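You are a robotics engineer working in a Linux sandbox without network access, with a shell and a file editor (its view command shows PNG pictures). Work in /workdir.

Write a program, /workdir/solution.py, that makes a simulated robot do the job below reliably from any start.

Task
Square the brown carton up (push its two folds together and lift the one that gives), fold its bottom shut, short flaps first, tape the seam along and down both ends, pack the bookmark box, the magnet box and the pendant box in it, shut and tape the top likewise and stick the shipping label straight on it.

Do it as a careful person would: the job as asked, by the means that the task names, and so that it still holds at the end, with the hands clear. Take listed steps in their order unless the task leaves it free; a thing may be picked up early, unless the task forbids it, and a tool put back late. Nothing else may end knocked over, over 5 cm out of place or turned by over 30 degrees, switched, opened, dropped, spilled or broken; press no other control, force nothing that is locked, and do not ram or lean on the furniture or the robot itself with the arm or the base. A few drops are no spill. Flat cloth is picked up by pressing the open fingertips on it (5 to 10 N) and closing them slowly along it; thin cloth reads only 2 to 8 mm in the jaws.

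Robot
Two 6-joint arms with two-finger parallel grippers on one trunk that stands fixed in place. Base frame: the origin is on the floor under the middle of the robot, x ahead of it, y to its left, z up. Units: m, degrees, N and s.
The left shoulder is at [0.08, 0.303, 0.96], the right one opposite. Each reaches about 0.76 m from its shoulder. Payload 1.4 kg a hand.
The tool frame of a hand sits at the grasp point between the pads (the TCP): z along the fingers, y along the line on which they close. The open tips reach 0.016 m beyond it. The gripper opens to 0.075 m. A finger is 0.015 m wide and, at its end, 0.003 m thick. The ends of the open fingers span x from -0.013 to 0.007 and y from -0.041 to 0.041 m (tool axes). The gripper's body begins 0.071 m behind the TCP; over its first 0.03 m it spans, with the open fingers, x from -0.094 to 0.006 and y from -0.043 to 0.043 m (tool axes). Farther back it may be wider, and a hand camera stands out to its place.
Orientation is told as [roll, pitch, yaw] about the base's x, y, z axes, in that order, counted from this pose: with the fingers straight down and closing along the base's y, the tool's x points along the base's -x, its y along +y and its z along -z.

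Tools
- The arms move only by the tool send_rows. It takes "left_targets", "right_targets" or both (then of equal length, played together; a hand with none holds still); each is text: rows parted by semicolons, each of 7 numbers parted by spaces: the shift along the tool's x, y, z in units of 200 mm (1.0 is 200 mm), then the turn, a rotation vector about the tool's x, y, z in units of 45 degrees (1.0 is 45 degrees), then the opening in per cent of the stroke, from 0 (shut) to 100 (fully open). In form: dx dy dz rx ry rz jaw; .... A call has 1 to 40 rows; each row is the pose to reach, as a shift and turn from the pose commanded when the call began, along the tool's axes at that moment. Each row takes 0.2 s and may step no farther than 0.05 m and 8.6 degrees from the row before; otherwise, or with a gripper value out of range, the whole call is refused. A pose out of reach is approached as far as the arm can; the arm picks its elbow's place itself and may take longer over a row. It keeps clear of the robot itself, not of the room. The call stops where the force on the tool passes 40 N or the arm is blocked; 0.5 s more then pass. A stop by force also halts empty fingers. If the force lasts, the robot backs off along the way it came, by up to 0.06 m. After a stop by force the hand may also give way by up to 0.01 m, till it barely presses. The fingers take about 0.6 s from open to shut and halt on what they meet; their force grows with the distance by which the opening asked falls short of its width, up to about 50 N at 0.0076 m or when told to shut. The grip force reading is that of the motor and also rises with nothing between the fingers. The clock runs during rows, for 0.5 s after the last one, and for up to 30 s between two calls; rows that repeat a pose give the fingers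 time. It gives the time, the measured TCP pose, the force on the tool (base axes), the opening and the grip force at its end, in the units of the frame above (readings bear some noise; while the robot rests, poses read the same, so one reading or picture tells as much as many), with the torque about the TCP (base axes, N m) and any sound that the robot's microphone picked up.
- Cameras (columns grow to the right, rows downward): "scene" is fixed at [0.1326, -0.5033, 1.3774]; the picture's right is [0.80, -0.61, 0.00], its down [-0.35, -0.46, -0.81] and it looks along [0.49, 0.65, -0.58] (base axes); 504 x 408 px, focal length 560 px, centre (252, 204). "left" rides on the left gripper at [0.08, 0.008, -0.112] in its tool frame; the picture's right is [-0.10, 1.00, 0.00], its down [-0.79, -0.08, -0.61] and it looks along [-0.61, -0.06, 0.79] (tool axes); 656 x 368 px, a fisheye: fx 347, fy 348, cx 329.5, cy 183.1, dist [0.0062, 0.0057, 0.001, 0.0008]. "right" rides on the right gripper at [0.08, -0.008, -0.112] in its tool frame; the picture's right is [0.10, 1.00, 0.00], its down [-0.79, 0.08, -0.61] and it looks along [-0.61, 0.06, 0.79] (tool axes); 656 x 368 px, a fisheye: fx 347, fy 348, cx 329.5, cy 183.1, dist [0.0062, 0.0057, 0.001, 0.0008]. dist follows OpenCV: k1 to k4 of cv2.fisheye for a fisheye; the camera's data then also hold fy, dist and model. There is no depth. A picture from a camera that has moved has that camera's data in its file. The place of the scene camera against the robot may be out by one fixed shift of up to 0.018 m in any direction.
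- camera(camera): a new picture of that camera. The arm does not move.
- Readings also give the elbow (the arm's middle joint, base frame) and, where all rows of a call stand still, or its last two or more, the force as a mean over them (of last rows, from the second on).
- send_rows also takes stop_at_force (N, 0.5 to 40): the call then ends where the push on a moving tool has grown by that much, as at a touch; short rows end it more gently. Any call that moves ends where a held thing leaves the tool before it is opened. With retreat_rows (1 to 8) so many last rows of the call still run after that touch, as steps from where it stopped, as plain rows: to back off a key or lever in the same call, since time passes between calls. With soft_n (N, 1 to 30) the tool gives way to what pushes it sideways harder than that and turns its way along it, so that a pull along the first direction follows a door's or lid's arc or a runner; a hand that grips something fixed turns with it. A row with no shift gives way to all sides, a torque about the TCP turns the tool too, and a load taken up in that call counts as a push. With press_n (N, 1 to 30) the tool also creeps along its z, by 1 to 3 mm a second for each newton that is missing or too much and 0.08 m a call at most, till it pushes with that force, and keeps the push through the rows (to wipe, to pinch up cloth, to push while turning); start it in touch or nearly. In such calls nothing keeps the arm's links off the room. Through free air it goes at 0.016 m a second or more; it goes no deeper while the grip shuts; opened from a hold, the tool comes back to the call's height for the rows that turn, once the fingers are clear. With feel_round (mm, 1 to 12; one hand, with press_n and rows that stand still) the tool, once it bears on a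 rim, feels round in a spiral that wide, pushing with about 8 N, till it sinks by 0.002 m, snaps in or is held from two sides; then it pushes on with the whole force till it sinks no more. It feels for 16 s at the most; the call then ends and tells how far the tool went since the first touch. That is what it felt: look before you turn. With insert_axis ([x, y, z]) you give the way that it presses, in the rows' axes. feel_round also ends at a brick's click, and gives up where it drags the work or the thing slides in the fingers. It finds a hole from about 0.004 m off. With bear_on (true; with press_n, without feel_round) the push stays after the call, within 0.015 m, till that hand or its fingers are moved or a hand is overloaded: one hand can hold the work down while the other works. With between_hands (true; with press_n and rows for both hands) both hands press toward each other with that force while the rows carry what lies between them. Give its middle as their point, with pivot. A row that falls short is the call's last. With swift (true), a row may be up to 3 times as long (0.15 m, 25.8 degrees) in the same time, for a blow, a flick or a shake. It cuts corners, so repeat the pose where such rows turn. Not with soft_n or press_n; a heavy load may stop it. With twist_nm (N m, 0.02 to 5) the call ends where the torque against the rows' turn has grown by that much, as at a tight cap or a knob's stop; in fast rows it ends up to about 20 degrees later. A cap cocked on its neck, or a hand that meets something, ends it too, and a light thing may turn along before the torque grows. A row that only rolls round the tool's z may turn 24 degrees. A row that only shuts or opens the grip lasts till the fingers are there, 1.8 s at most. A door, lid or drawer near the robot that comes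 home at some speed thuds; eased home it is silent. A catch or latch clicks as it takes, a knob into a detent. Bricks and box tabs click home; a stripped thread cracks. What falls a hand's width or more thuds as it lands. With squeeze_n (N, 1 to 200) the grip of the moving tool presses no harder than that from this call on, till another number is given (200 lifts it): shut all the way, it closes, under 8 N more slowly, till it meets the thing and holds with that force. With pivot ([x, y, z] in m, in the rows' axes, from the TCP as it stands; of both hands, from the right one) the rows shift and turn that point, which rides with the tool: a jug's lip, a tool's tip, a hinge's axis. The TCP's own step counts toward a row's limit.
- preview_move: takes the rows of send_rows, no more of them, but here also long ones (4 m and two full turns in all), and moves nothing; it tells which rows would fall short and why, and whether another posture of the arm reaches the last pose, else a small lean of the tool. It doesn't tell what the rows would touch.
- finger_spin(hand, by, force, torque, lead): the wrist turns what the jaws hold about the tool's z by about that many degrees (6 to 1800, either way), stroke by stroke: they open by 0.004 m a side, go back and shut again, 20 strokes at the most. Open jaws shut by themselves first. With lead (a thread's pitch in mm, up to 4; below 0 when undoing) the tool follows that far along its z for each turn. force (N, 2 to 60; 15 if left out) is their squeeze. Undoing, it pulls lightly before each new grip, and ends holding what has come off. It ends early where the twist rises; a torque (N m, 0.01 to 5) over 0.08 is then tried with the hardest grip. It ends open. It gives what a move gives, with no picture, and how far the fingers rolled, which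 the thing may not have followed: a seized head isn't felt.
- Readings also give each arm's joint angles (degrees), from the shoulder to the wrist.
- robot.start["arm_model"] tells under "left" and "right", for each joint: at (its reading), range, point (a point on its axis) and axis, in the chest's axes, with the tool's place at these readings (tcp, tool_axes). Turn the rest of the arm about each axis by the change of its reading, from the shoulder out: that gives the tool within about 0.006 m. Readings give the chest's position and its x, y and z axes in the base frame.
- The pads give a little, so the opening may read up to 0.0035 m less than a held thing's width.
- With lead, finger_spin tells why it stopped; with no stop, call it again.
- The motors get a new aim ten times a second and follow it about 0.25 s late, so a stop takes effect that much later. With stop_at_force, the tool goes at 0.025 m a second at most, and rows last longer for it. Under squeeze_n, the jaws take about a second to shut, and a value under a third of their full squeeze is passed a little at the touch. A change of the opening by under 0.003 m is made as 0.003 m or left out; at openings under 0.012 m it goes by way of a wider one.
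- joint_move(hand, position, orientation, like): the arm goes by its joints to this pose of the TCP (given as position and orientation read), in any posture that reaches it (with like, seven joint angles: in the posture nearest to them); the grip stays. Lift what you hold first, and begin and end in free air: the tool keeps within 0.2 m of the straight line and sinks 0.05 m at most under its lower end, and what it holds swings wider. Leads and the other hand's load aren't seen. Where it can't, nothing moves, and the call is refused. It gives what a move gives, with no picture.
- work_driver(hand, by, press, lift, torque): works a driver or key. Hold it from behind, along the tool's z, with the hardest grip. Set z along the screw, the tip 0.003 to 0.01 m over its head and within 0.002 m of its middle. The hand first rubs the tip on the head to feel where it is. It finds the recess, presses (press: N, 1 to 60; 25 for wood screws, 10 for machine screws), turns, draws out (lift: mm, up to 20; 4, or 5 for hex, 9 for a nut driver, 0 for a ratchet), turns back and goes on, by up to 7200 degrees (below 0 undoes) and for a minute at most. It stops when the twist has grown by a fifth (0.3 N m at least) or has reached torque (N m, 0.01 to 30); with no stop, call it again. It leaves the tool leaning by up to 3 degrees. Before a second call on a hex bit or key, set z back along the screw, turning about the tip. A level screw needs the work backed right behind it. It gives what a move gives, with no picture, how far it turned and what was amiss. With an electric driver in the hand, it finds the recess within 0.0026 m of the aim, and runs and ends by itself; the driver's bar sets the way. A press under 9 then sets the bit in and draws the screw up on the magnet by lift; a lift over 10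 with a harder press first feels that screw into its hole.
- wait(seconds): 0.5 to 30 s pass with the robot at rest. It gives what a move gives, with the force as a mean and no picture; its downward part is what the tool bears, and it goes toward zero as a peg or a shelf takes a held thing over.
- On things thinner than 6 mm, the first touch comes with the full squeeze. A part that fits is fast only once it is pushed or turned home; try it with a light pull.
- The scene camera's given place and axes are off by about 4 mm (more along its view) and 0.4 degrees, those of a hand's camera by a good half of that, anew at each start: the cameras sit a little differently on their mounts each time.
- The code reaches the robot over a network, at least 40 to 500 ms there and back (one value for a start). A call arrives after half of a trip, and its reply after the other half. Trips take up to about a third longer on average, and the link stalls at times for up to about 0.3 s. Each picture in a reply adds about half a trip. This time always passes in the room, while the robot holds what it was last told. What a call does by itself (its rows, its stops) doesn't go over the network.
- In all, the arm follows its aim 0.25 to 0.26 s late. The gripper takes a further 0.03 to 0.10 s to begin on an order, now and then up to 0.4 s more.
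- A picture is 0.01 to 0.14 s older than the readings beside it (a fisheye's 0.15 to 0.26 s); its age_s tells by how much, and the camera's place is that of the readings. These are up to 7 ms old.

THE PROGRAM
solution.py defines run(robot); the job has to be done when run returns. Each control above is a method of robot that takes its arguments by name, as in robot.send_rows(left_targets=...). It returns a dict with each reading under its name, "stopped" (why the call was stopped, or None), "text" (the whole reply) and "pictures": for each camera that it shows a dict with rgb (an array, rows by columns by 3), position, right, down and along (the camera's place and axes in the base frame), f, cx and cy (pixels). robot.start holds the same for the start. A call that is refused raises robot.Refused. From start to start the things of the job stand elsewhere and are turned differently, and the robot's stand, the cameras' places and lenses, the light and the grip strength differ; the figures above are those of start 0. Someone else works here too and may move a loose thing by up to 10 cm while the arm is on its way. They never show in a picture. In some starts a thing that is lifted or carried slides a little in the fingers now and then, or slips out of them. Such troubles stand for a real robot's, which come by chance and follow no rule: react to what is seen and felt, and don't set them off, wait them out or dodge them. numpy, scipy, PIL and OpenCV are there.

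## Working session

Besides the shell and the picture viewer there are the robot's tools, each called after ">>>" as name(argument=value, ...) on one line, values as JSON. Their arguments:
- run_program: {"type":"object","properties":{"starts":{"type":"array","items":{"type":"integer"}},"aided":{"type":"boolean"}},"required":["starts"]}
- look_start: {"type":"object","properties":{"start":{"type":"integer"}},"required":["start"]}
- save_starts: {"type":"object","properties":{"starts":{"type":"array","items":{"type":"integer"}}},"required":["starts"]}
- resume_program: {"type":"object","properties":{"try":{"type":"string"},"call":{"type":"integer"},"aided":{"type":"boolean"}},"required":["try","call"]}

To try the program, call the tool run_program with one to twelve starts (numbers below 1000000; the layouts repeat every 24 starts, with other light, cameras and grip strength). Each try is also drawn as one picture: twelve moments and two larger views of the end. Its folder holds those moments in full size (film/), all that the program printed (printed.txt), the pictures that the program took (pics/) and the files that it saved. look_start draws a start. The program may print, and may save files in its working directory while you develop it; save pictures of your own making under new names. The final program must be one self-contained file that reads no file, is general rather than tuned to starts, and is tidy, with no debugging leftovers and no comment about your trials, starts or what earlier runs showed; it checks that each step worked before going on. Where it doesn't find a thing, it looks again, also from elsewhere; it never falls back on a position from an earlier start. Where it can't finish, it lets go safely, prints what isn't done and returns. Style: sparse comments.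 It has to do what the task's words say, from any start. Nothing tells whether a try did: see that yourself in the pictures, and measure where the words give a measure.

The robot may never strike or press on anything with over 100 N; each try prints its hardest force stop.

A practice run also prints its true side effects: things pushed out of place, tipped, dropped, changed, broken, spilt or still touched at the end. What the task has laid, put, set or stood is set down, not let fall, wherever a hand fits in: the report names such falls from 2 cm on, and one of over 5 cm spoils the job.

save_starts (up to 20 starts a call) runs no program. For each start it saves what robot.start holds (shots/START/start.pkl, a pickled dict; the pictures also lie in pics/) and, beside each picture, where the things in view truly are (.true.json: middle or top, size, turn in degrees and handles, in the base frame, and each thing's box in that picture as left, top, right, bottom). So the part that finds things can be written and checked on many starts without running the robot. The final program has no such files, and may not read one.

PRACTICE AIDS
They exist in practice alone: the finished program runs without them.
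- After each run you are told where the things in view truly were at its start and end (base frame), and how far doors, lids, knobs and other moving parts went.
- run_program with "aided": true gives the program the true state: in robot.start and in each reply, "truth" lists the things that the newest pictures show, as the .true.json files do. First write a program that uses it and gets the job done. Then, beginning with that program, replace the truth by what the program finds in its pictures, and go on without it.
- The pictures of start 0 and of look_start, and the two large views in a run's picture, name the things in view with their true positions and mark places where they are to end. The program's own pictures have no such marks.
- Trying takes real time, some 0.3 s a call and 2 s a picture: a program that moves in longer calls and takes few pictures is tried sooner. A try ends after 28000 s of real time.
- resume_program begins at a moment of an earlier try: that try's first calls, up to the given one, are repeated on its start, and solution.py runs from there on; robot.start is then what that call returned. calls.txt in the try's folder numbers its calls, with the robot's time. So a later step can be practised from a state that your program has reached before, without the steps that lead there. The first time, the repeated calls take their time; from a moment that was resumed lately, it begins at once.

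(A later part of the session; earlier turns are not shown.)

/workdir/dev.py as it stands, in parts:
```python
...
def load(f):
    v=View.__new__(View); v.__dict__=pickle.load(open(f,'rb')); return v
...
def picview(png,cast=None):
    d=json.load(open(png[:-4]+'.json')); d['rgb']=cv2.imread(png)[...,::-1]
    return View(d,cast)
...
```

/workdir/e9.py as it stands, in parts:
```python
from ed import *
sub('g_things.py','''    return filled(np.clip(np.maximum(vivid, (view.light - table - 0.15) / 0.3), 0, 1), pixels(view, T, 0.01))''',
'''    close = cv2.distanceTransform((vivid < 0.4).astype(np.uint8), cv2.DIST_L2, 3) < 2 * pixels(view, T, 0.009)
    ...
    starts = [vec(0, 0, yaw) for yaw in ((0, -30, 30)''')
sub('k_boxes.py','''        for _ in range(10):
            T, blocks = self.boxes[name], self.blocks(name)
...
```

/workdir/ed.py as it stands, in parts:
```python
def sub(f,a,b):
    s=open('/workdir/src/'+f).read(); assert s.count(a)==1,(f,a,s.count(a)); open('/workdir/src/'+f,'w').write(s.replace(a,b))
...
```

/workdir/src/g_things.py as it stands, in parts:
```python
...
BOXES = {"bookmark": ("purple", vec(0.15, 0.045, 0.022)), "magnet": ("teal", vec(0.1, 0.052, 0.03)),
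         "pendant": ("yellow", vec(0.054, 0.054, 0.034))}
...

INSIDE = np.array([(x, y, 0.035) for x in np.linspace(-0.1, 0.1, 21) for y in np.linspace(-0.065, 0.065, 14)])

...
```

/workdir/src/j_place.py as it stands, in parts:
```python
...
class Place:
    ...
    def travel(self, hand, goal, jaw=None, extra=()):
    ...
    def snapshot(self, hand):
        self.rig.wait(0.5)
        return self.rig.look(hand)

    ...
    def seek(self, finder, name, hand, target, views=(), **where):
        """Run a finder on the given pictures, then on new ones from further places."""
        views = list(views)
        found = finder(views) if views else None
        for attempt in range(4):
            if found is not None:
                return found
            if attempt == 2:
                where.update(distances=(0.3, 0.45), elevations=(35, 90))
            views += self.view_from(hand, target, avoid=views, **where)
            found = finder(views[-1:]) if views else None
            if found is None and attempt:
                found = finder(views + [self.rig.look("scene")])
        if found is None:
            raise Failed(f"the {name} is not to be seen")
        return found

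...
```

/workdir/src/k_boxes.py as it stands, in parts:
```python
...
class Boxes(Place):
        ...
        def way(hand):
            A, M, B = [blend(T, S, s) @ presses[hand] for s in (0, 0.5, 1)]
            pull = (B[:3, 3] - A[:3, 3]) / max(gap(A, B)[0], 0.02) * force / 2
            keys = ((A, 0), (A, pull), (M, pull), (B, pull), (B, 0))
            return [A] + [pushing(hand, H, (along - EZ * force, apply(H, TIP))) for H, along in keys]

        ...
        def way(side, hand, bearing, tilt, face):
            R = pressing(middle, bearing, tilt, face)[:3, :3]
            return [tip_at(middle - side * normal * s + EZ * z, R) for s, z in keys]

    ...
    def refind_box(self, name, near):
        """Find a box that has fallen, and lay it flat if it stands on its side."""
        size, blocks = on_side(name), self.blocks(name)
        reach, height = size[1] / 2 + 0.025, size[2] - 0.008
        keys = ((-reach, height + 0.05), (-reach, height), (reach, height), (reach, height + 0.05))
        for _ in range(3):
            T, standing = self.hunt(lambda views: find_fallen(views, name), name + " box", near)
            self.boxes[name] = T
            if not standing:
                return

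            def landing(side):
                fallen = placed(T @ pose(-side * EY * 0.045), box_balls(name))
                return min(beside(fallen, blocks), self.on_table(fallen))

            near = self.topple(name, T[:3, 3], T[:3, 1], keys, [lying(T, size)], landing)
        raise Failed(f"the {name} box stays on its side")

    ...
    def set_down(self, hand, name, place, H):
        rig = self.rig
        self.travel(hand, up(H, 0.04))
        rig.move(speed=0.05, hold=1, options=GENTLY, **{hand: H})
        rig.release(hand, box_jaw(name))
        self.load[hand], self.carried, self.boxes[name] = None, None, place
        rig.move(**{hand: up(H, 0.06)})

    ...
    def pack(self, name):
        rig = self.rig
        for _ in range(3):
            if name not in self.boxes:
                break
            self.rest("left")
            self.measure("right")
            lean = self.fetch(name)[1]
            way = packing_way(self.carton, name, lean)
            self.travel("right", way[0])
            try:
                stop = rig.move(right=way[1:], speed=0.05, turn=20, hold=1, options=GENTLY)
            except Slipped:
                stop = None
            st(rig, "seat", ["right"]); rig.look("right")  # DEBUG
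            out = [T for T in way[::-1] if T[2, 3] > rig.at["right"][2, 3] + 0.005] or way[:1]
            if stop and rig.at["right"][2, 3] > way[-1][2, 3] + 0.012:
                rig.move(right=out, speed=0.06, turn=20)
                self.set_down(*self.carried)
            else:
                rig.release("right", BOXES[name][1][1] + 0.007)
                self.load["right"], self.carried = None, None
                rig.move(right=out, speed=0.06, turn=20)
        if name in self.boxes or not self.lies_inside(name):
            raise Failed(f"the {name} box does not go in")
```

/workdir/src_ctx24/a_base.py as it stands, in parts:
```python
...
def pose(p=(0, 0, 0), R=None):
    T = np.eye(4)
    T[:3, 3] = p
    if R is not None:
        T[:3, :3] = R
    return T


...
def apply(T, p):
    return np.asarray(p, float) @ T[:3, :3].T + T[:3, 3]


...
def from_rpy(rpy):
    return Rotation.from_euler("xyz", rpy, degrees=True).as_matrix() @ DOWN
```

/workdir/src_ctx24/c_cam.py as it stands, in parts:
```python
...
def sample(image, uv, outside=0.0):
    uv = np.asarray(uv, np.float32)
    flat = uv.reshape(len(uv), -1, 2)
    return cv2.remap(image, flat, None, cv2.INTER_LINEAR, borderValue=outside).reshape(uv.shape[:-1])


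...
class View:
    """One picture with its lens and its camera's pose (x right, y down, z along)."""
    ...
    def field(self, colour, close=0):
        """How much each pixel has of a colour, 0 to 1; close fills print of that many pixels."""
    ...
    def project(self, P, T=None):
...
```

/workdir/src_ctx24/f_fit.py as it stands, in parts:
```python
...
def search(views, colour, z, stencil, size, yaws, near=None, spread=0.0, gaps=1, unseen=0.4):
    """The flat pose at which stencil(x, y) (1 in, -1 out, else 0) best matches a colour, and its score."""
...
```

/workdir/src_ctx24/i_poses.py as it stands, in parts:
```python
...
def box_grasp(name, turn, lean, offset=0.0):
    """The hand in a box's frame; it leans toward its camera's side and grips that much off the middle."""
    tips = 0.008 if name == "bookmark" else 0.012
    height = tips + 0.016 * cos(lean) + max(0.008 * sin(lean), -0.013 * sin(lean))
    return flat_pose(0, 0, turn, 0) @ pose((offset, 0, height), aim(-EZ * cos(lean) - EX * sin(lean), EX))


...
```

>>> resume_program(try="123_start121", call=305, aided=true)

```text
start 121: the program ran to its end; ended at 675 s after 17 calls; force stops 0; side effects: bookmark box was let fall 4 cm into its place; picture: runs/126_start121/film.png
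truly, at the start (base frame, m): brown carton middle [0.359, -0.075, 0.742], turned -83.0 degrees; bookmark box middle [0.398, 0.344, 0.751], turned 74.0 degrees; brown carton inside top [0.315, -0.081, 0.818], turned -83.0 degrees; magnet box middle [0.403, 0.149, 0.755], turned -177.0 degrees; pendant box middle [0.579, -0.071, 0.757], turned 59.0 degrees; shipping label middle [0.54, 0.128, 0.815], turned -110.0 degrees; brown carton left bottom flap middle [0.27, -0.051, 0.748], turned to 0.0 degrees (shut 90.0, open 0.0); brown carton left wall middle [0.354, -0.04, 0.748], turned to 2.0 degrees (shut 90.0, open 0.0); brown carton front bottom flap middle [0.271, -0.087, 0.742], turned to 0.0 degrees (shut 90.0, open 0.0); brown carton back wall middle [0.378, -0.224, 0.751], turned to 178.0 degrees (shut 90.0, open 0.0); brown carton back bottom flap middle [0.29, -0.235, 0.751], turned to 0.0 degrees (shut 90.0, open 0.0); brown carton left top flap middle [0.439, -0.03, 0.748], turned to 0.0 degrees (shut 90.0, open 0.0); brown carton front top flap middle [0.447, -0.064, 0.742], turned to 0.0 degrees (shut 90.0, open 0.0); brown carton right bottom flap middle [0.298, -0.27, 0.744], turned to -0.0 degrees (shut 90.0, open 0.0); brown carton right wall middle [0.383, -0.259, 0.744], turned to 2.0 degrees (shut 90.0, open 0.0); brown carton back top flap middle [0.466, -0.212, 0.751], turned to 0.0 degrees (shut 90.0, open 0.0)
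truly, at the end (base frame, m): brown carton middle [0.51, -0.098, 0.792], turned -85.0 degrees; bookmark box middle [0.464, -0.075, 0.759], turned 107.0 degrees; brown carton inside top [0.433, -0.104, 0.748], turned -85.0 degrees; magnet box middle [0.403, 0.149, 0.755], turned -177.0 degrees; pendant box middle [0.332, -0.404, 0.757], turned -91.0 degrees; shipping label middle [0.54, 0.128, 0.815], turned -110.0 degrees; brown carton right top flap middle [0.443, -0.217, 0.877], turned to -1.1 degrees (shut 90.0, open 0.0); brown carton back top flap middle [0.357, -0.113, 0.881], turned to 1.1 degrees (shut 90.0, open 0.0); brown carton front top flap middle [0.51, -0.098, 0.881], turned to -0.1 degrees (shut 90.0, open 0.0); brown carton right wall middle [0.442, -0.217, 0.792], turned to 89.0 degrees (shut 90.0, open 0.0); brown carton back wall middle [0.357, -0.113, 0.792], turned to 91.0 degrees (shut 90.0, open 0.0); brown carton right bottom flap middle [0.439, -0.179, 0.746], turned to 91.0 degrees (shut 90.0, open 0.0); brown carton left top flap middle [0.423, 0.007, 0.877], turned to -1.3 degrees (shut 90.0, open 0.0); brown carton back bottom flap middle [0.395, -0.11, 0.742], turned to 90.3 degrees (shut 90.0, open 0.0); brown carton front bottom flap middle [0.471, -0.101, 0.742], turned to 90.4 degrees (shut 90.0, open 0.0); brown carton left wall middle [0.423, 0.006, 0.792], turned to 89.0 degrees (shut 90.0, open 0.0)
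truly, parts that move: brown carton left bottom flap turns from 90 (shut) to 0 (open) degrees: 0 at the start, 0 to 155.8 on the way, 90.5 at the end; brown carton left wall turns from 90 (shut) to 0 (open) degrees: 2 at the start, 2 to 135 on the way, 89 at the end; brown carton front bottom flap turns from 90 (shut) to 0 (open) degrees: 0 at the start, 0 to 90.6 on the way, 90.4 at the end; brown carton back wall turns from 90 (shut) to 0 (open) degrees: 178 at the start, 45 to 178 on the way, 91 at the end; brown carton back bottom flap turns from 90 (shut) to 0 (open) degrees: 0 at the start, 0 to 90.4 on the way, 90.3 at the end; brown carton left top flap turns from 90 (shut) to 0 (open) degrees: 0 at the start, -1.3 to 0 on the way, -1.3 at the end; brown carton front top flap turns from 90 (shut) to 0 (open) degrees: 0 at the start, -0.1 to 0.8 on the way, -0.1 at the end; brown carton right bottom flap turns from 90 (shut) to 0 (open) degrees: -0 at the start, -0 to 150.9 on the way, 91 at the end
[#2 660s] seat | r p=[ 0.478 -0.158  0.794] e=[0. 0. 0.] F=[-1.9 -0.3  9.6] o=44.0
     [0.463, -0.079, 0.811] 106.0 28 [0.769, 0.854]
[#5 663s] released | r p=[ 0.477 -0.159  0.793] e=[-1. -2. -1.] F=[ 0.   0.8 10.1] o=52.0
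     [0.464, -0.075, 0.759] 107.0 1 [0.747, 0.771]
[#8 666s] out | r p=[ 0.475 -0.142  0.813] e=[ -2.  11. -13.] F=[-0.3  0.7 -0.6] o=52.0
     [0.464, -0.075, 0.759] 107.0 0 [0.747, 0.771]
[#11 668s] out | r p=[ 0.467 -0.142  0.83 ] e=[ -1.  10. -14.] F=[ 1.2  0.7 -1. ] o=52.0
     [0.464, -0.075, 0.759] 107.0 0 [0.747, 0.771]
[#14 671s] out | r p=[ 0.436 -0.159  0.854] e=[  1.   9. -15.] F=[-0.1 -0.3 -1.4] o=52.0
     [0.464, -0.075, 0.759] 107.0 0 [0.747, 0.771]
[#17 675s] out | r p=[ 0.437 -0.161  0.909] e=[  0.   4. -15.] F=[-0.2  0.  -1.5] o=52.0
     [0.464, -0.075, 0.759] 107.0 0 [0.747, 0.771]
```

```bash
cd /workdir && ls runs/126_start121/pics/*right.png | tail -6 | xargs -n1 basename | tr '\n' ' '; P=$(ls runs/126_start121/pics/*right.png | tail -6 | head -2 | xargs -n1 basename | sed 's/_right.png/r/' | tr '\n' ',' | sed 's/,$//'); python3 - <<'E'
import glob,os,cv2,numpy as np,json,re
num=lambda f:int(os.path.basename(f).split('_')[0])
ims=[cv2.imread(f) for f in sorted(glob.glob('runs/126_start121/pics/*right.png'),key=num)[-6:-4]]
ims.append(cv2.imread('runs/123_start121/pics/323_right.png'))
for d in sorted(glob.glob('runs/11[59]_*'))[:14]:
    if not os.path.exists(d+'/log.txt'): continue
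    m=re.search(r'seat \| r p=\[(.*?)\](.*)',open(d+'/log.txt').read())
    if not m: continue
    print(d,m[0]); p=np.array(m[1].split(),float)
    for f in sorted(glob.glob(d+'/pics/*right.png'),key=num):
        q=json.load(open(f[:-4]+'.json'))['position']
        if num(f)>300 and q[2]<0.93 and np.hypot(q[0]-p[0],q[1]-p[1])<0.11: ims.append(cv2.imread(f)); break
ims=[cv2.resize(i,None,fx=0.6,fy=0.6,interpolation=cv2.INTER_AREA) for i in ims[:8]]
cv2.imwrite('v/m.png',np.vstack([np.hstack(ims[:4]),np.hstack(ims[4:8])]))
E
```

```text
351_right.png 354_right.png 357_right.png 360_right.png 363_right.png 367_right.png runs/115_start1018 seat | r p=[ 0.474 -0.142  0.782] e=[-1.  1.  2.] F=[0.8 0.2 0.5] o=44.2
runs/115_start1019 seat | r p=[ 0.473 -0.138  0.781] e=[-2. -0.  1.] F=[0.3 0.5 2.3] o=43.9
runs/115_start1020 seat | r p=[ 0.476 -0.141  0.779] e=[-3.  0. -0.] F=[-0.8 -0.4  0.1] o=44.2
runs/115_start1021 seat | r p=[ 0.47  -0.154  0.78 ] e=[-1.  1.  1.] F=[0.1 0.6 0.3] o=44.2
runs/115_start1022 seat | r p=[ 0.464 -0.147  0.787] e=[-1.  1.  3.] F=[0.  0.7 0. ] o=43.9
runs/119_start1086 seat | r p=[ 0.52  -0.158  0.785] e=[-2.  1.  1.] F=[-1.8  0.3  2.2] o=44.0
runs/119_start1097 seat | r p=[ 0.474 -0.133  0.78 ] e=[-2.  2.  0.] F=[ 0.2 -0.2  0.3] o=44.2
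runs/119_start1270 seat | r p=[ 0.482 -0.238  0.785] e=[-2.  1.  1.] F=[-0.8  0.4  1.4] o=44.2
runs/119_start1294 seat | r p=[ 0.487 -0.234  0.784] e=[-1.  3.  5.] F=[-1.1  0.2  0.6] o=43.9
runs/119_start1318 seat | r p=[ 0.479 -0.239  0.785] e=[-3.  1.  1.] F=[ 0.2 -0.1  0.3] o=44.1
```

View /workdir/v/m.png

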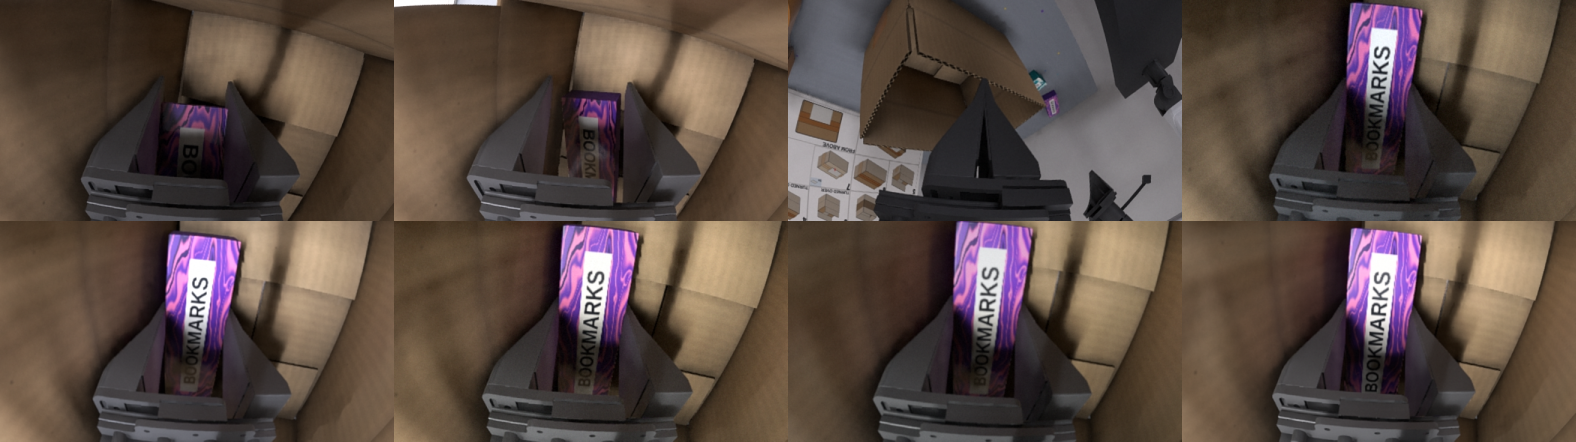

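```bash
cd /workdir && python3 - <<'E'
from ed import *
sub('g_things.py','''INSIDE = np.array(''','''def held_offset(view, name, B):
    """How far a held box lies along from its place B, by the end that the hand's camera sees."""
    colour, size = BOXES[name]
    xs = np.arange(-0.02, size[0] / 2 + 0.03, 0.002)
    top = np.array([[(x, y * size[1], size[2]) for y in np.linspace(-0.45, 0.45, 12)] for x in xs])
    rows = sample(view.field(colour, 9), view.project(apply(B, top))).mean(1)
    return xs[np.argmax(np.cumsum(rows - 0.12))] - size[0] / 2


INSIDE = np.array(''')
sub('k_boxes.py','''        for _ in range(3):
            if name not in self.boxes:
                break''','''        for attempt in range(4):
            if name not in self.boxes:
                break''')
sub('k_boxes.py','''            self.travel("right", way[0])
            try:''','''            self.travel("right", way[0])
            view, held = self.snapshot("right"), inv(box_grasp(name, 0, lean, PACKING_OFFSET))
            print("      held offset", held_offset(view, name, rig.at["right"] @ held))  # DEBUG
            if not attempt and abs(held_offset(view, name, rig.at["right"] @ held)) > 0.024:
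                self.set_down(*self.carried)
                continue
            try:''')
E
cat > t137.py <<'E'
from dev import *
import re
num=lambda f:int(os.path.basename(f).split('_')[0])
s0=pickle.load(open('shots/0/start.pkl','rb')); M=inv(pose(s0['right_position'],from_rpy(s0['right_orientation'])))@View(s0['pictures']['right']).T
def off(d,f,name,lean):
    v=picview(f,picview(d+'/pics/000_right.png').cast); return held_offset(v,name,v.T@inv(M)@inv(box_grasp(name,0,lean,PACKING_OFFSET)))*1000
print(off('runs/126_start121','runs/126_start121/pics/351_right.png','bookmark',-7))
R={k:[] for k in BOXES}
for d in sorted(glob.glob('runs/11[1-9]_*')):
    if not os.path.exists(d+'/log.txt') or not os.path.exists(d+'/state_0.pkl'): continue
    fs=[f for f in sorted(glob.glob(d+'/pics/*right.png'),key=num) if num(f)>300]
    for m in re.finditer(r'pick (\w+) \(\d+, (-?\d+), ([\d.]+)\).*\n.*seat \| r p=\[(.*?)\]',open(d+'/log.txt').read()):
        p=np.array(m[4].split(),float)
        while fs:
            f=fs.pop(0); q=json.load(open(f[:-4]+'.json'))['position']
            if q[2]<0.95 and np.hypot(q[0]-p[0],q[1]-p[1])<0.095: R[m[1]].append(round(off(d,f,m[1],int(m[2]))+(float(m[3])-0.012)*1000)); break
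for k in R: print(k,R[k])
E
python3 t137.py
```

```text
Traceback (most recent call last):
  File "/workdir/t137.py", line 7, in <module>
    print(off('runs/126_start121','runs/126_start121/pics/351_right.png','bookmark',-7))
          ~~~^^^^^^^^^^^^^^^^^^^^^^^^^^^^^^^^^^^^^^^^^^^^^^^^^^^^^^^^^^^^^^^^^^^^^^^^^^
  File "/workdir/t137.py", line 6, in off
    v=picview(f,picview(d+'/pics/000_right.png').cast); return held_offset(v,name,v.T@inv(M)@inv(box_grasp(name,0,lean,PACKING_OFFSET)))*1000
                ~~~~~~~^^^^^^^^^^^^^^^^^^^^^^^^^
  File "/workdir/dev.py", line 101, in picview
    d=json.load(open(png[:-4]+'.json')); d['rgb']=cv2.imread(png)[...,::-1]
                ~~~~^^^^^^^^^^^^^^^^^^
FileNotFoundError: [Errno 2] No such file or directory: 'runs/126_start121/pics/000_right.json'
```

```bash
cd /workdir && cat t137.py && cat dry.py && git status 2>/dev/null | head; ls
```

```text
from dev import *
import re
num=lambda f:int(os.path.basename(f).split('_')[0])
s0=pickle.load(open('shots/0/start.pkl','rb')); M=inv(pose(s0['right_position'],from_rpy(s0['right_orientation'])))@View(s0['pictures']['right']).T
def off(d,f,name,lean):
    v=picview(f,picview(d+'/pics/000_right.png').cast); return held_offset(v,name,v.T@inv(M)@inv(box_grasp(name,0,lean,PACKING_OFFSET)))*1000
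print(off('runs/126_start121','runs/126_start121/pics/351_right.png','bookmark',-7))
R={k:[] for k in BOXES}
for d in sorted(glob.glob('runs/11[1-9]_*')):
    if not os.path.exists(d+'/log.txt') or not os.path.exists(d+'/state_0.pkl'): continue
    fs=[f for f in sorted(glob.glob(d+'/pics/*right.png'),key=num) if num(f)>300]
    for m in re.finditer(r'pick (\w+) \(\d+, (-?\d+), ([\d.]+)\).*\n.*seat \| r p=\[(.*?)\]',open(d+'/log.txt').read()):
        p=np.array(m[4].split(),float)
        while fs:
            f=fs.pop(0); q=json.load(open(f[:-4]+'.json'))['position']
            if q[2]<0.95 and np.hypot(q[0]-p[0],q[1]-p[1])<0.095: R[m[1]].append(round(off(d,f,m[1],int(m[2]))+(float(m[3])-0.012)*1000)); break
for k in R: print(k,R[k])
# kinematic dry run of the whole job without vision: finds Python errors and planning failures
from dev import *
import dev, io, contextlib
from multiprocessing import Pool
L=pickle.load(open('layouts.pkl','rb'))
def synth(n):
    r=np.random.default_rng(n); ok=[k for k in range(24) if k!=22]; e=L[r.choice(ok)]['edge'][0,3]
    def one(get,turn):
        while True:
            l=L[r.choice(ok)]; T=get(l)
            if T is not None: return flat_pose(T[0,3]-l['edge'][0,3]+e+r.normal(0,0.01),T[1,3]+r.normal(0,0.015),heading(T[:3,0])+r.normal(0,turn))
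    def pts(b): return placed(b.T,np.array([(x,y,0,0) for x in np.linspace(-1,1,15) for y in np.linspace(-1,1,15)])*(*b.half,0))
    tall=lambda b:Block(b.T,(*b.half[:2],1))
    while True:
        l=dict(carton=one(lambda l:l['carton'],5),label=one(lambda l:l['label'],4),gun=one(lambda l:l['gun'],4),boxes={k:one(lambda l:l['boxes'][k],200) for k in BOXES})
        G=[[Block(l['carton']@pose(FLAT_BULK[0]),FLAT_BULK[1])],[lying(l['label']@pose((0.015,0,0)),(0.14,0.1,0.07))],gun_blocks(l['gun'])]+[[lying(T,BOXES[k][1])] for k,T in l['boxes'].items()]
        if all(beside(pts(a),map(tall,B))>0.015 for A in G for B in G if A is not B for a in A) and all(pts(a)[:,0].min()>e-0.03*(A is G[0]) for A in G for a in A) and max(T[0,3] for T in [l['label'],*l['boxes'].values()])<0.73: break
    l['edge']=flat_pose(e,apply(l['carton'],(0.075,0,0))[1],0); return l
class Bot:
    def __init__(s,n):
        s.start=pickle.load(open(f'shots/{n%24}/start.pkl','rb')); s.n=0; s.t=0; s.width=0; s.hold=set()
        s.T={h:arm_frames(h,vec(4-MIRROR[h]*45*(n==22),0,92,68,90,0))[-1] for h in HANDS}; s.o=dict.fromkeys(HANDS,0.0); s.start=dict(s.start,**s.reply())
    def reply(s):
        r={'stopped':None,'text':'','t':s.t,'heard':'rip'}
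        for h in HANDS: r.update({h+'_position':s.T[h][:3,3],h+'_orientation':to_rpy(s.T[h][:3,:3]),h+'_opening':s.o[h],h+'_force':[0,0,0]})
        return r
    def wait(s,seconds): s.t+=seconds; s.n+=1; return s.reply()
    def send_rows(s,**k):
        s.n+=1; rows=0
        for h in HANDS:
            if h+'_targets' in k:
                R=k[h+'_targets'].split(';'); rows=len(R); x=np.array(R[-1].split(),float); assert rows<=40
                s.T[h]=s.T[h]@pose(x[:3]*0.2,expm(np.radians(x[3:6]*45))); want=x[6]*0.00075
                if want>0: s.o[h]=want; s.hold.discard(h)
                elif rows==7 and len(set(r.strip() for r in R))==1 and 'squeeze_n' in k: s.o[h]=s.width; s.hold.add(h)
                elif h not in s.hold: s.o[h]=0
        s.t+=rows*0.2+0.9; return s.reply()
class V:
    def __init__(s,T,name): s.T=T; s.name=name
class Dry(Job):
    def __init__(s,n):
        Job.__init__(s,Bot(n)); l=L[n] if n<24 else synth(n); s.rig.look=lambda c,d=None:V(s.rig.at.get(c,np.eye(4))@pose(CAMERA),c)
        s.boxes=dict(l['boxes']); s.label=l['label']; s.carton=l['carton']; s.set_edge(l['edge'])
        s.gun=l['gun'] if l['gun'] is not None else flat_pose(s.edge[0,3]+0.24,min(-0.4,apply(s.carton,(0.26,0,0))[1]-0.12),0); s.widen()
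    def survey(s): pass
    def seek(s,finder,name,hand,target,views=(),**w):
        if not views and not s.view_from(hand,target,**w): print('NOVIEW',name,hand)
        if name=='carton': return (V(None,hand),s.carton,0.0)
        if name.endswith(' box'): s.rig.robot.width=BOXES[name[:-4]][1][1]; return s.boxes[name[:-4]]
        s.rig.robot.width={'tape gun':0.0218,'label':0.0003}.get(name,0)
        return {'tape gun':s.gun,'label':s.label,'flat carton':s.carton}.get(name,True)
    def feel_table(s,poses): return both(lambda h:(0,0))
    def recognise(s,*f):
        s.carton=s.station; s.view_carton('right',None); s.view_carton('left',None); s.set_carton(s.station,TALL if TALL in f else LYING if s.form is UPTURNED else OPEN)
    def tape_lies(s,*a): return True
    def lies_inside(s,name): s.view_from("right", apply(s.carton,(0,0,0.05)), (0.3, 0.36), (72, 90), show=apply(s.carton, INSIDE)); return True
    def meet_wall(s,a,h,l,f): s.roll((a,h,l,f,0 if a>0 else 180)); return a
    def roll(s,*k): Job.roll(s,*k); s.k=k[-1]; return True
    def roller(s): return vec(s.k[0],0,s.k[1]) if hasattr(s,'k') else np.zeros(3)
dev.box_field=lambda *a:None; dev.coverage=lambda *a:(lambda p:0); dev.white_at=lambda *a:True; dev.report=lambda j:None; dev.find_flat=lambda v:None
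_k=[0]
def _fl(v,T,*r): return None if r else T
dev.fit_label=_fl; dev.true_gun=lambda j:""
def one(n):
    buf=io.StringIO(); t=time.time(); res='ok'
    with contextlib.redirect_stdout(buf):
        j=Dry(n)
        try:
            for name,step in j.steps(): print('STEP',name); j.attempt(step)
            res+=' D %s'%err(j.bending,None)
        except Failed as e: res=f'FAILED in {name}: {e} '+' '.join(f.name for f in traceback.extract_tb(e.__traceback__)[2:])
        except Exception: res=' '.join(f'{f.name}:{f.lineno}' for f in traceback.extract_tb(sys.exc_info()[2])[2:])+' '+repr(sys.exc_info()[1])
    odd=[];step=''
    for l in buf.getvalue().splitlines():
        if l.startswith('STEP'): step=l[5:14]
        elif 'slid' in l: res+=' slid %.0f %.0f'%(lambda g:(g[0]*1000,g[1]))(eval(l.split('slid')[1].split(')')[0]+')'))
        elif 'label (' in l: res+=' '+l.split('label')[1].split('|')[0]
        elif 'OUT OF' in l or 'NOVIEW' in l or 'trouble' in l: odd.append(step+':'+l)
    return f'{n:2d} cpu {time.time()-t:.0f} sim {j.rig.robot.t:.0f} calls {j.rig.robot.n} {res}'+(f'\n     {len(odd)} odd: {odd[0]} .. {odd[-1]}' if odd else '')
if __name__=='__main__':
  with Pool(2) as p:
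    for s in p.imap(one,[int(a) for a in sys.argv[1:]] or range(24)): print(s,flush=True)
__pycache__
bottoms.py
build.py
cal131.pkl
cap.txt
crop.py
d1.py
dev.py
dry.out
dry.py
dry.txt
e1.py
e10.py
e11.py
e12.py
e2.py
e3.py
e4.py
e5.py
e6.py
e7.py
e8.py
e9.py
ed.py
ends.py
fp.py
go.sh
guns.pkl
job131.pkl
jx.py
layouts.pkl
lf.py
lg.sh
lift.py
marks.pkl
mont.py
o1.txt
o2.txt
olddev.py
pend.pkl
pics
pics.py
real_105.py
real_122.py
recog.pkl
rl.py
runs
sh.sh
shots
side.pkl
sl.sh
solution.py
src
src_ctx10
src_ctx11
src_ctx12
src_ctx13
src_ctx14
src_ctx15
src_ctx16
src_ctx17
src_ctx18
src_ctx19
src_ctx20
src_ctx21
src_ctx22
src_ctx23
src_ctx24
src_ctx7
src_ctx9
start0
su.py
su2.py
su3.py
sum.sh
t1.py
t10.py
t100.py
t101.py
t102.py
t103.py
t104.py
t105.py
t106.py
t107.py
t108.py
t109.py
t11.py
t110.py
t111.py
t12.py
t120.py
t121.py
t122.py
t123.py
t124.py
t125.py
t126.py
t127.py
t128.py
t129.py
t13.py
t130.py
t131.py
t132.py
t133.py
t134.py
t135.py
t136.py
t137.py
t14.py
t15.py
t16.py
t17.py
t18.py
t19.py
t2.py
t20.py
t21.py
t22.py
t23.py
t3.py
t30.py
t31.py
t32.py
t33.py
t34.py
t35.py
t36.py
t37.py
t38.py
t39.py
t4.py
t40.py
t41.py
t42.py
t43.py
t44.py
t45.py
t46.py
t47.py
t48.py
t49.py
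t5.py
t50.py
t51.py
t52.py
t53.py
t54.py
t55.py
t56.py
t57.py
t58.py
t59.py
t5b.py
t6.py
t60.py
t61.py
t62.py
t63.py
t64.py
t65.py
t66.py
t67.py
t68.py
t69.py
t7.py
t70.py
t71.py
t72.py
t73.py
t73b.py
t74.py
t75.py
t76.py
t77.py
t78.py
t8.py
t80.py
t81.py
t82.py
t83.py
t84.py
t85.py
t86.py
t87.py
t88.py
t89.py
t9.py
t90.py
t91.py
t92.py
t93.py
t94.py
t95.py
t96.py
t97.py
t98.py
t99.py
tp.py
tx.py
v
```

```bash
cd /workdir && diff -ru src_ctx24 src | head -400
```

```text
diff -ru src_ctx24/g_things.py src/g_things.py
--- src_ctx24/g_things.py	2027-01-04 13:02:34.595230988 +0000
+++ src/g_things.py	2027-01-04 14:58:17.220416687 +0000
@@ -68,12 +68,12 @@
     return filled(np.clip(np.maximum(vivid, close * (view.light - table - 0.15) / 0.3), 0, 1), pixels(view, T, 0.01))
 
 
-def find_box(views, name, near=None, spread=0.14):
-    colour, size = BOXES[name]
+def fit_box(views, colour, size, near=None, spread=0.14):
+    """The share of a box's edges that show, and its pose or None."""
     T, score = search(views, colour, TABLE + size[2] * 0.8, lambda x, y: rectangle(x, y, size / 2), size[0] / 2 + 0.04,
                       np.arange(0, 90 if size[0] == size[1] else 180, 6), near, spread, 7, 0.1)
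     if score < 0.18:
-        return None
+        return 0.0, None
     views = sharpest(views, T[:3, 3])
     top = size * np.array([(x, y, 1) for x in np.linspace(-0.45, 0.45, 12) for y in np.linspace(-0.45, 0.45, 12)])
     starts = [vec(0, 0, yaw) for yaw in ((0, -30, 30) if size[0] == size[1] else (0,))]
@@ -83,10 +83,35 @@
         x = highest(climb(lambda x: sum(c(apply(slid(T, x), size * CORNERS)) for c in covers), x, np.diag([3, 3, 2])) for x in starts)[1]
         found, share = refine(some, fields, cuboid(size * (-0.5, -0.5, 0), size * (0.5, 0.5, 1), 0.004), slid(T, x), (6, 4, 3))
         hued = sample(some[0].field(colour, 5), some[0].project(apply(found, top))).mean()
-        print(f"      box {name} {len(some)} {score:.2f} {x} {share:.2f} {hued:.2f}")  # DEBUG
+        print(f"      box {colour} {size} {len(some)} {score:.2f} {x} {share:.2f} {hued:.2f}")  # DEBUG
         if share > 0.45 and hued > 0.05:
-            return found
-    return None
+            return share, found
+    return 0.0, None
+
+
+def find_box(views, name, near=None, spread=0.14):
+    return fit_box(views, *BOXES[name], near, spread)[1]
+
+
+def on_side(name):
+    return BOXES[name][1][[0, 2, 1]]
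+
+
+def find_fallen(views, name):
+    """The pose of a box that has fallen, and whether it stands on its side."""
+    flat, standing = fit_box(views, *BOXES[name]), fit_box(views, BOXES[name][0], on_side(name))
+    if standing[0] > flat[0] + 0.1:
+        return standing[1], True
+    return (flat[1], False) if flat[0] else None
+
+
+def held_offset(view, name, B):
+    """How far a held box lies along from its place B, by the end that the hand's camera sees."""
+    colour, size = BOXES[name]
+    xs = np.arange(-0.02, size[0] / 2 + 0.03, 0.002)
+    top = np.array([[(x, y * size[1], size[2]) for y in np.linspace(-0.45, 0.45, 12)] for x in xs])
+    rows = sample(view.field(colour, 9), view.project(apply(B, top))).mean(1)
+    return xs[np.argmax(np.cumsum(rows - 0.12))] - size[0] / 2
 
 
 INSIDE = np.array([(x, y, 0.035) for x in np.linspace(-0.1, 0.1, 21) for y in np.linspace(-0.065, 0.065, 14)])
diff -ru src_ctx24/j_place.py src/j_place.py
--- src_ctx24/j_place.py	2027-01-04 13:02:34.595210778 +0000
+++ src/j_place.py	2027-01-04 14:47:11.580607214 +0000
@@ -47,7 +47,7 @@
         self.boxes, self.gun, self.label, self.carton = {}, None, None, None
         self.form, self.shear, self.folded, self.uneven, self.bulk = None, 88.0, 0.0, 0.0, FLAT_BULK
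         self.edge, self.facing, self.wall, self.back = None, 0.0, 0.41, 0.39
-        self.load, self.carried, self.station = dict.fromkeys(HANDS), None, None
+        self.load, self.carried, self.station, self.misses = dict.fromkeys(HANDS), None, None, []
         self.gun_home = self.gun_turned = self.bending = self.lost = None
 
     def set_edge(self, edge):
@@ -272,7 +272,11 @@
     def widen(self):
         """The wall and the leaflet lie beyond all things, the wall over half a table from their middle."""
         middle = (self.gun[:3, 3] + self.label[:3, 3] + apply(self.carton, FLAT_BULK[0])) / 3
-        corners = [apply(T, BOXES[name][1] * (a, b, 0)) for name, T in self.boxes.items() for a in (-0.5, 0.5) for b in (-0.5, 0.5)]
-        leftmost = max(map(self.leftward, corners + [apply(self.label, (0, 0.06, 0))]))
-        self.wall = max(self.wall, leftmost + 0.07, self.leftward(middle) + 0.59)
+        self.wall = max(self.wall, self.leftward(apply(self.label, (0, 0.06, 0))) + 0.07, self.leftward(middle) + 0.59)
+        for name in self.boxes:
+            self.allow_for(name)
+
+    def allow_for(self, name, spare=0.07):
+        corners = apply(self.boxes[name], BOXES[name][1] * CORNERS)
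+        self.wall = max(self.wall, max(map(self.leftward, corners)) + spare)
         self.back = max(self.back, apply(inv(self.edge), corners)[:, 0].max() + 0.03)
diff -ru src_ctx24/k_boxes.py src/k_boxes.py
--- src_ctx24/k_boxes.py	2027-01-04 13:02:34.595193748 +0000
+++ src/k_boxes.py	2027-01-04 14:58:17.220784367 +0000
@@ -21,6 +21,9 @@
 
 class Boxes(Place):
     def ease(self, name, T, blocks, hand, grasp):
+        """The room for a grasp; none if its kind has missed twice where the box lies."""
+        if T is self.boxes.get(name) and self.misses.count((name, hand, grasp[1] > 20)) > 1:
+            return -1.0
         H = T @ box_grasp(name, *grasp)
         value = self.slack(hand, [H, up(H, 0.05)], blocks, box_jaw(name))
         return value if value < 0 else min(value, room(hand, self.rig.corrected(hand, H, -1)) * 0.002)
@@ -111,6 +114,46 @@
             self.locate(name, plan[0], plan[2] @ plan[1])
         return plan is not None
 
+    def topple(self, name, middle, normal, keys, standing, landing):
+        """Push over a thing that stands on its edge, by way of keys (ahead, up) from its middle; returns about where it lies."""
+        blocks = self.blocks(name)
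+
+        def way(side, hand, bearing, tilt, face):
+            R = pressing(middle, bearing, tilt, face)[:3, :3]
+            return [tip_at(middle - side * normal * s + EZ * z, R) for s, z in keys]
+
+        def score(option):
+            poses = way(*option)
+            return min(landing(option[0]), self.slack(option[1], poses, blocks), self.slack(option[1], poses[:2], standing))
+
+        option, value = first_good(list(itertools.product((1, -1), ("right", "left"), range(0, 360, 30), (10, 35, 55), (1, -1))), score, 0.01)
+        print("   tipping", option, value)  # DEBUG
+        if value < -0.02:
+            raise Failed(f"the {name} stands on its edge out of reach")
+        hand, poses = option[1], way(*option)
+        self.rest(other(hand))
+        self.travel(hand, poses[0], jaw=0.0)
+        self.rig.move(speed=0.04, **{hand: poses[1:]})
+        return vec(*apply(poses[-2], TIP)[:2], TABLE + 0.03)
+
+    def refind_box(self, name, near):
+        """Find a box that has fallen, and lay it flat if it stands on its side."""
+        size, blocks = on_side(name), self.blocks(name)
+        reach, height = size[1] / 2 + 0.025, size[2] - 0.008
+        keys = ((-reach, height + 0.05), (-reach, height), (reach, height), (reach, height + 0.05))
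+        for _ in range(3):
+            T, standing = self.hunt(lambda views: find_fallen(views, name), name + " box", near)
+            self.boxes[name] = T
+            if not standing:
+                return
+
+            def landing(side):
+                fallen = placed(T @ pose(-side * EY * 0.045), box_balls(name))
+                return min(beside(fallen, blocks), self.on_table(fallen))
+
+            near = self.topple(name, T[:3, 3], T[:3, 1], keys, [lying(T, size)], landing)
+        raise Failed(f"the {name} box stays on its side")
+
     def locate(self, name, hand, H):
         """Look at a box again; tells whether it still lies about where it was."""
         old, size = self.boxes[name], BOXES[name][1]
@@ -141,18 +184,24 @@
         if self.ease(name, self.boxes[name], self.blocks(name), hand, grasp) < 0.002:
             return False
         if grasp[1] > 20:
-            H = H @ pose(EY * self.sidestep(name, hand, H))
+            H = up(H @ pose(EY * self.sidestep(name, hand, H)), -0.003)
         self.travel(hand, up(H, 0.05), jaw=box_jaw(name))
-        stop = rig.move(speed=0.05, hold=1, options=GENTLY, **{hand: H})
-        st(rig, f"pick {name} {grasp}", [hand])  # DEBUG
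-        if not stop and rig.at[hand][2, 3] < H[2, 3] + 0.008:
-            if abs(rig.grip(hand, 10) - BOXES[name][1][1]) < 0.006:
+        for T in (H, up(H, -0.014)):
+            stop = rig.move(speed=0.05, hold=1, options=GENTLY, **{hand: T})
+            st(rig, f"pick {name} {grasp}", [hand])  # DEBUG
+            if stop or rig.at[hand][2, 3] > T[2, 3] + 0.008:
+                break
+            width = rig.grip(hand, 10)
+            if abs(width - BOXES[name][1][1]) < 0.006:
                 self.load[hand] = placed(inv(box_grasp(name, *grasp)), box_balls(name))
-                self.carried = (hand, name, self.boxes.pop(name), H)
+                self.carried, self.misses = (hand, name, self.boxes.pop(name), T), []
                 rig.move(speed=0.06, hold=1, **{hand: up(H, 0.04)})
                 return True
-        rig.release(hand, box_jaw(name))
-        rig.move(**{hand: up(H, 0.06)})
+            rig.release(hand, box_jaw(name))
+            if width > 0.01:
+                break
+        self.misses.append((name, hand, grasp[1] > 20))
+        rig.move(jaw=box_jaw(name), **{hand: up(H, 0.06)})
         return False
 
     def set_down(self, hand, name, place, H):
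@@ -198,8 +247,8 @@
 
     def fetch(self, name):
         """Get a box into the right hand, by way of the table if need be; returns the grasp."""
-        views = []
-        for _ in range(12):
+        views, stuck = [], 0
+        for _ in range(14):
             T, blocks = self.boxes[name], self.blocks(name)
             grasp = self.packable(name, T, blocks, 0.004)
 
@@ -213,12 +262,14 @@
             elif not (self.carry(name, [], lambda S: self.packable(name, S, blocks)) or self.make_way(name)
                       or not handy(T) and (self.carry(name, [], handy) or self.nudge_box(name, [], handy))
                       or not self.graspable(name, T, blocks) and self.nudge_box(name, [], lambda S: self.graspable(name, S, blocks))):
-                if len(views) > 1:
+                stuck, self.misses = stuck + 1, []
+                if stuck > 2:
                     break
                 hand = HANDS[int(T[1, 3] < self.station[1, 3])]
                 self.rest(other(hand))
                 views += self.view_from(hand, T[:3, 3], avoid=views)
                 self.boxes[name] = self.hunt(lambda views: find_box(views, name, T[:3, 3], 0.2), name + " box", T[:3, 3], views)
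+                self.allow_for(name, 0.03)
         raise Failed(f"the {name} box cannot be taken")
 
     def lies_inside(self, name):
@@ -231,7 +282,7 @@
 
     def pack(self, name):
         rig = self.rig
-        for _ in range(3):
+        for attempt in range(4):
             if name not in self.boxes:
                 break
             self.rest("left")
@@ -239,6 +290,11 @@
             lean = self.fetch(name)[1]
             way = packing_way(self.carton, name, lean)
             self.travel("right", way[0])
+            view, held = self.snapshot("right"), inv(box_grasp(name, 0, lean, PACKING_OFFSET))
+            print("      held offset", held_offset(view, name, rig.at["right"] @ held))  # DEBUG
+            if not attempt and abs(held_offset(view, name, rig.at["right"] @ held)) > 0.024:
+                self.set_down(*self.carried)
+                continue
             try:
                 stop = rig.move(right=way[1:], speed=0.05, turn=20, hold=1, options=GENTLY)
             except Slipped:
diff -ru src_ctx24/l_gun.py src/l_gun.py
--- src_ctx24/l_gun.py	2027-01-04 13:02:34.595178668 +0000
+++ src/l_gun.py	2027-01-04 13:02:34.611304909 +0000
@@ -165,27 +165,13 @@
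         """Lay the gun that stands on its edge onto its plate, or onto its hub if only that side is free."""
         G, blocks = self.gun, self.blocks("gun")
 
-        def way(side, hand, bearing, tilt, face):
-            point, push = apply(G, (*HUB[:2], 0.029 + 0.024 * side)) + EZ * 0.04, -side * G[:3, 2]
-            R = pressing(point, bearing, tilt, face)[:3, :3]
-            keys = ((-0.03, 0.05), (-0.03, -0.02), (-0.014, -0.02), (0.035, 0.015), (0.08, 0.015), (0.08, 0.05))
-            return [tip_at(point + push * s + EZ * z, R) for s, z in keys]
+        def landing(side):
+            fallen = placed(G, GUN_BALLS) * (1, 1, 0, 1) + (*(-0.07 * side * G[:2, 2]), TABLE + 0.029, 0)
+            return min(beside(fallen, blocks) + 0.01, self.on_table(fallen[6:]))
 
-        def score(option):
-            fallen = placed(G, GUN_BALLS) * (1, 1, 0, 1) + (*(-0.07 * option[0] * G[:2, 2]), TABLE + 0.029, 0)
-            poses = way(*option)
-            return min(beside(fallen, blocks) + 0.01, self.on_table(fallen[6:]), self.slack(option[1], poses, blocks),
-                       self.slack(option[1], poses[:2], gun_blocks(G)))
-
-        option, value = first_good(list(itertools.product((1, -1), ("right", "left"), range(0, 360, 30), (10, 35, 55), (1, -1))), score, 0.01)
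-        print("   tipping", option, value)  # DEBUG
-        if value < -0.02:
-            raise Failed("the tape gun stands out of reach")
-        hand, poses = option[1], way(*option)
-        self.rest(other(hand))
-        self.travel(hand, poses[0], jaw=0.0)
-        self.rig.move(speed=0.04, **{hand: poses[1:]})
-        self.gun = self.hunt(find_gun, "tape gun", apply(poses[-2], TIP) - EZ * 0.06)
+        keys = ((-0.054, 0.09), (-0.054, 0.02), (-0.038, 0.02), (0.011, 0.055), (0.056, 0.055), (0.056, 0.09))
+        there = self.topple("gun", apply(G, (*HUB[:2], 0.029)), G[:3, 2], keys, gun_blocks(G), landing)
+        self.gun = self.hunt(find_gun, "tape gun", there)
 
     def hold_gun(self):
         for _ in range(4):
diff -ru src_ctx24/m_job.py src/m_job.py
--- src_ctx24/m_job.py	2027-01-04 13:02:34.595383688 +0000
+++ src/m_job.py	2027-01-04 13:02:34.611567129 +0000
@@ -586,7 +586,7 @@
         if name == "gun":
             self.gun = self.hunt(find_gun, "tape gun", below)
         elif not (self.form is OPEN and self.lies_inside(name)):
-            self.boxes[name] = self.hunt(lambda views: find_box(views, name), name + " box", below)
+            self.refind_box(name, below)
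         self.lost = None
 
     def regroup(self):
```

```bash
cd /workdir && sed -i "s#print(off('runs/126_start121',#print(off('runs/123_start121',#" t137.py && time python3 t137.py
```

```text
-67.00000000000001
bookmark [-3, 3, -1, -1, 3, -3, 3, 5, 1, -1, 1, -3, 3, -1, -1, -5, 3, -1, 3, -1, -1]
magnet [0, 6, 4, 0, 4, 0, 6, 10, 10, 0, 4, 0, 8, 6, 6, 18, 8, -2, -4, 4, 2]
pendant [3, 11, 13, 11, 13, 13, 17, 15, 13, 5, 13, 9, 9, 7, 5, 17, 9, 11, 1, 5, 7]
real	0m3.119s
user	0m2.652s
sys	0m0.334s
```

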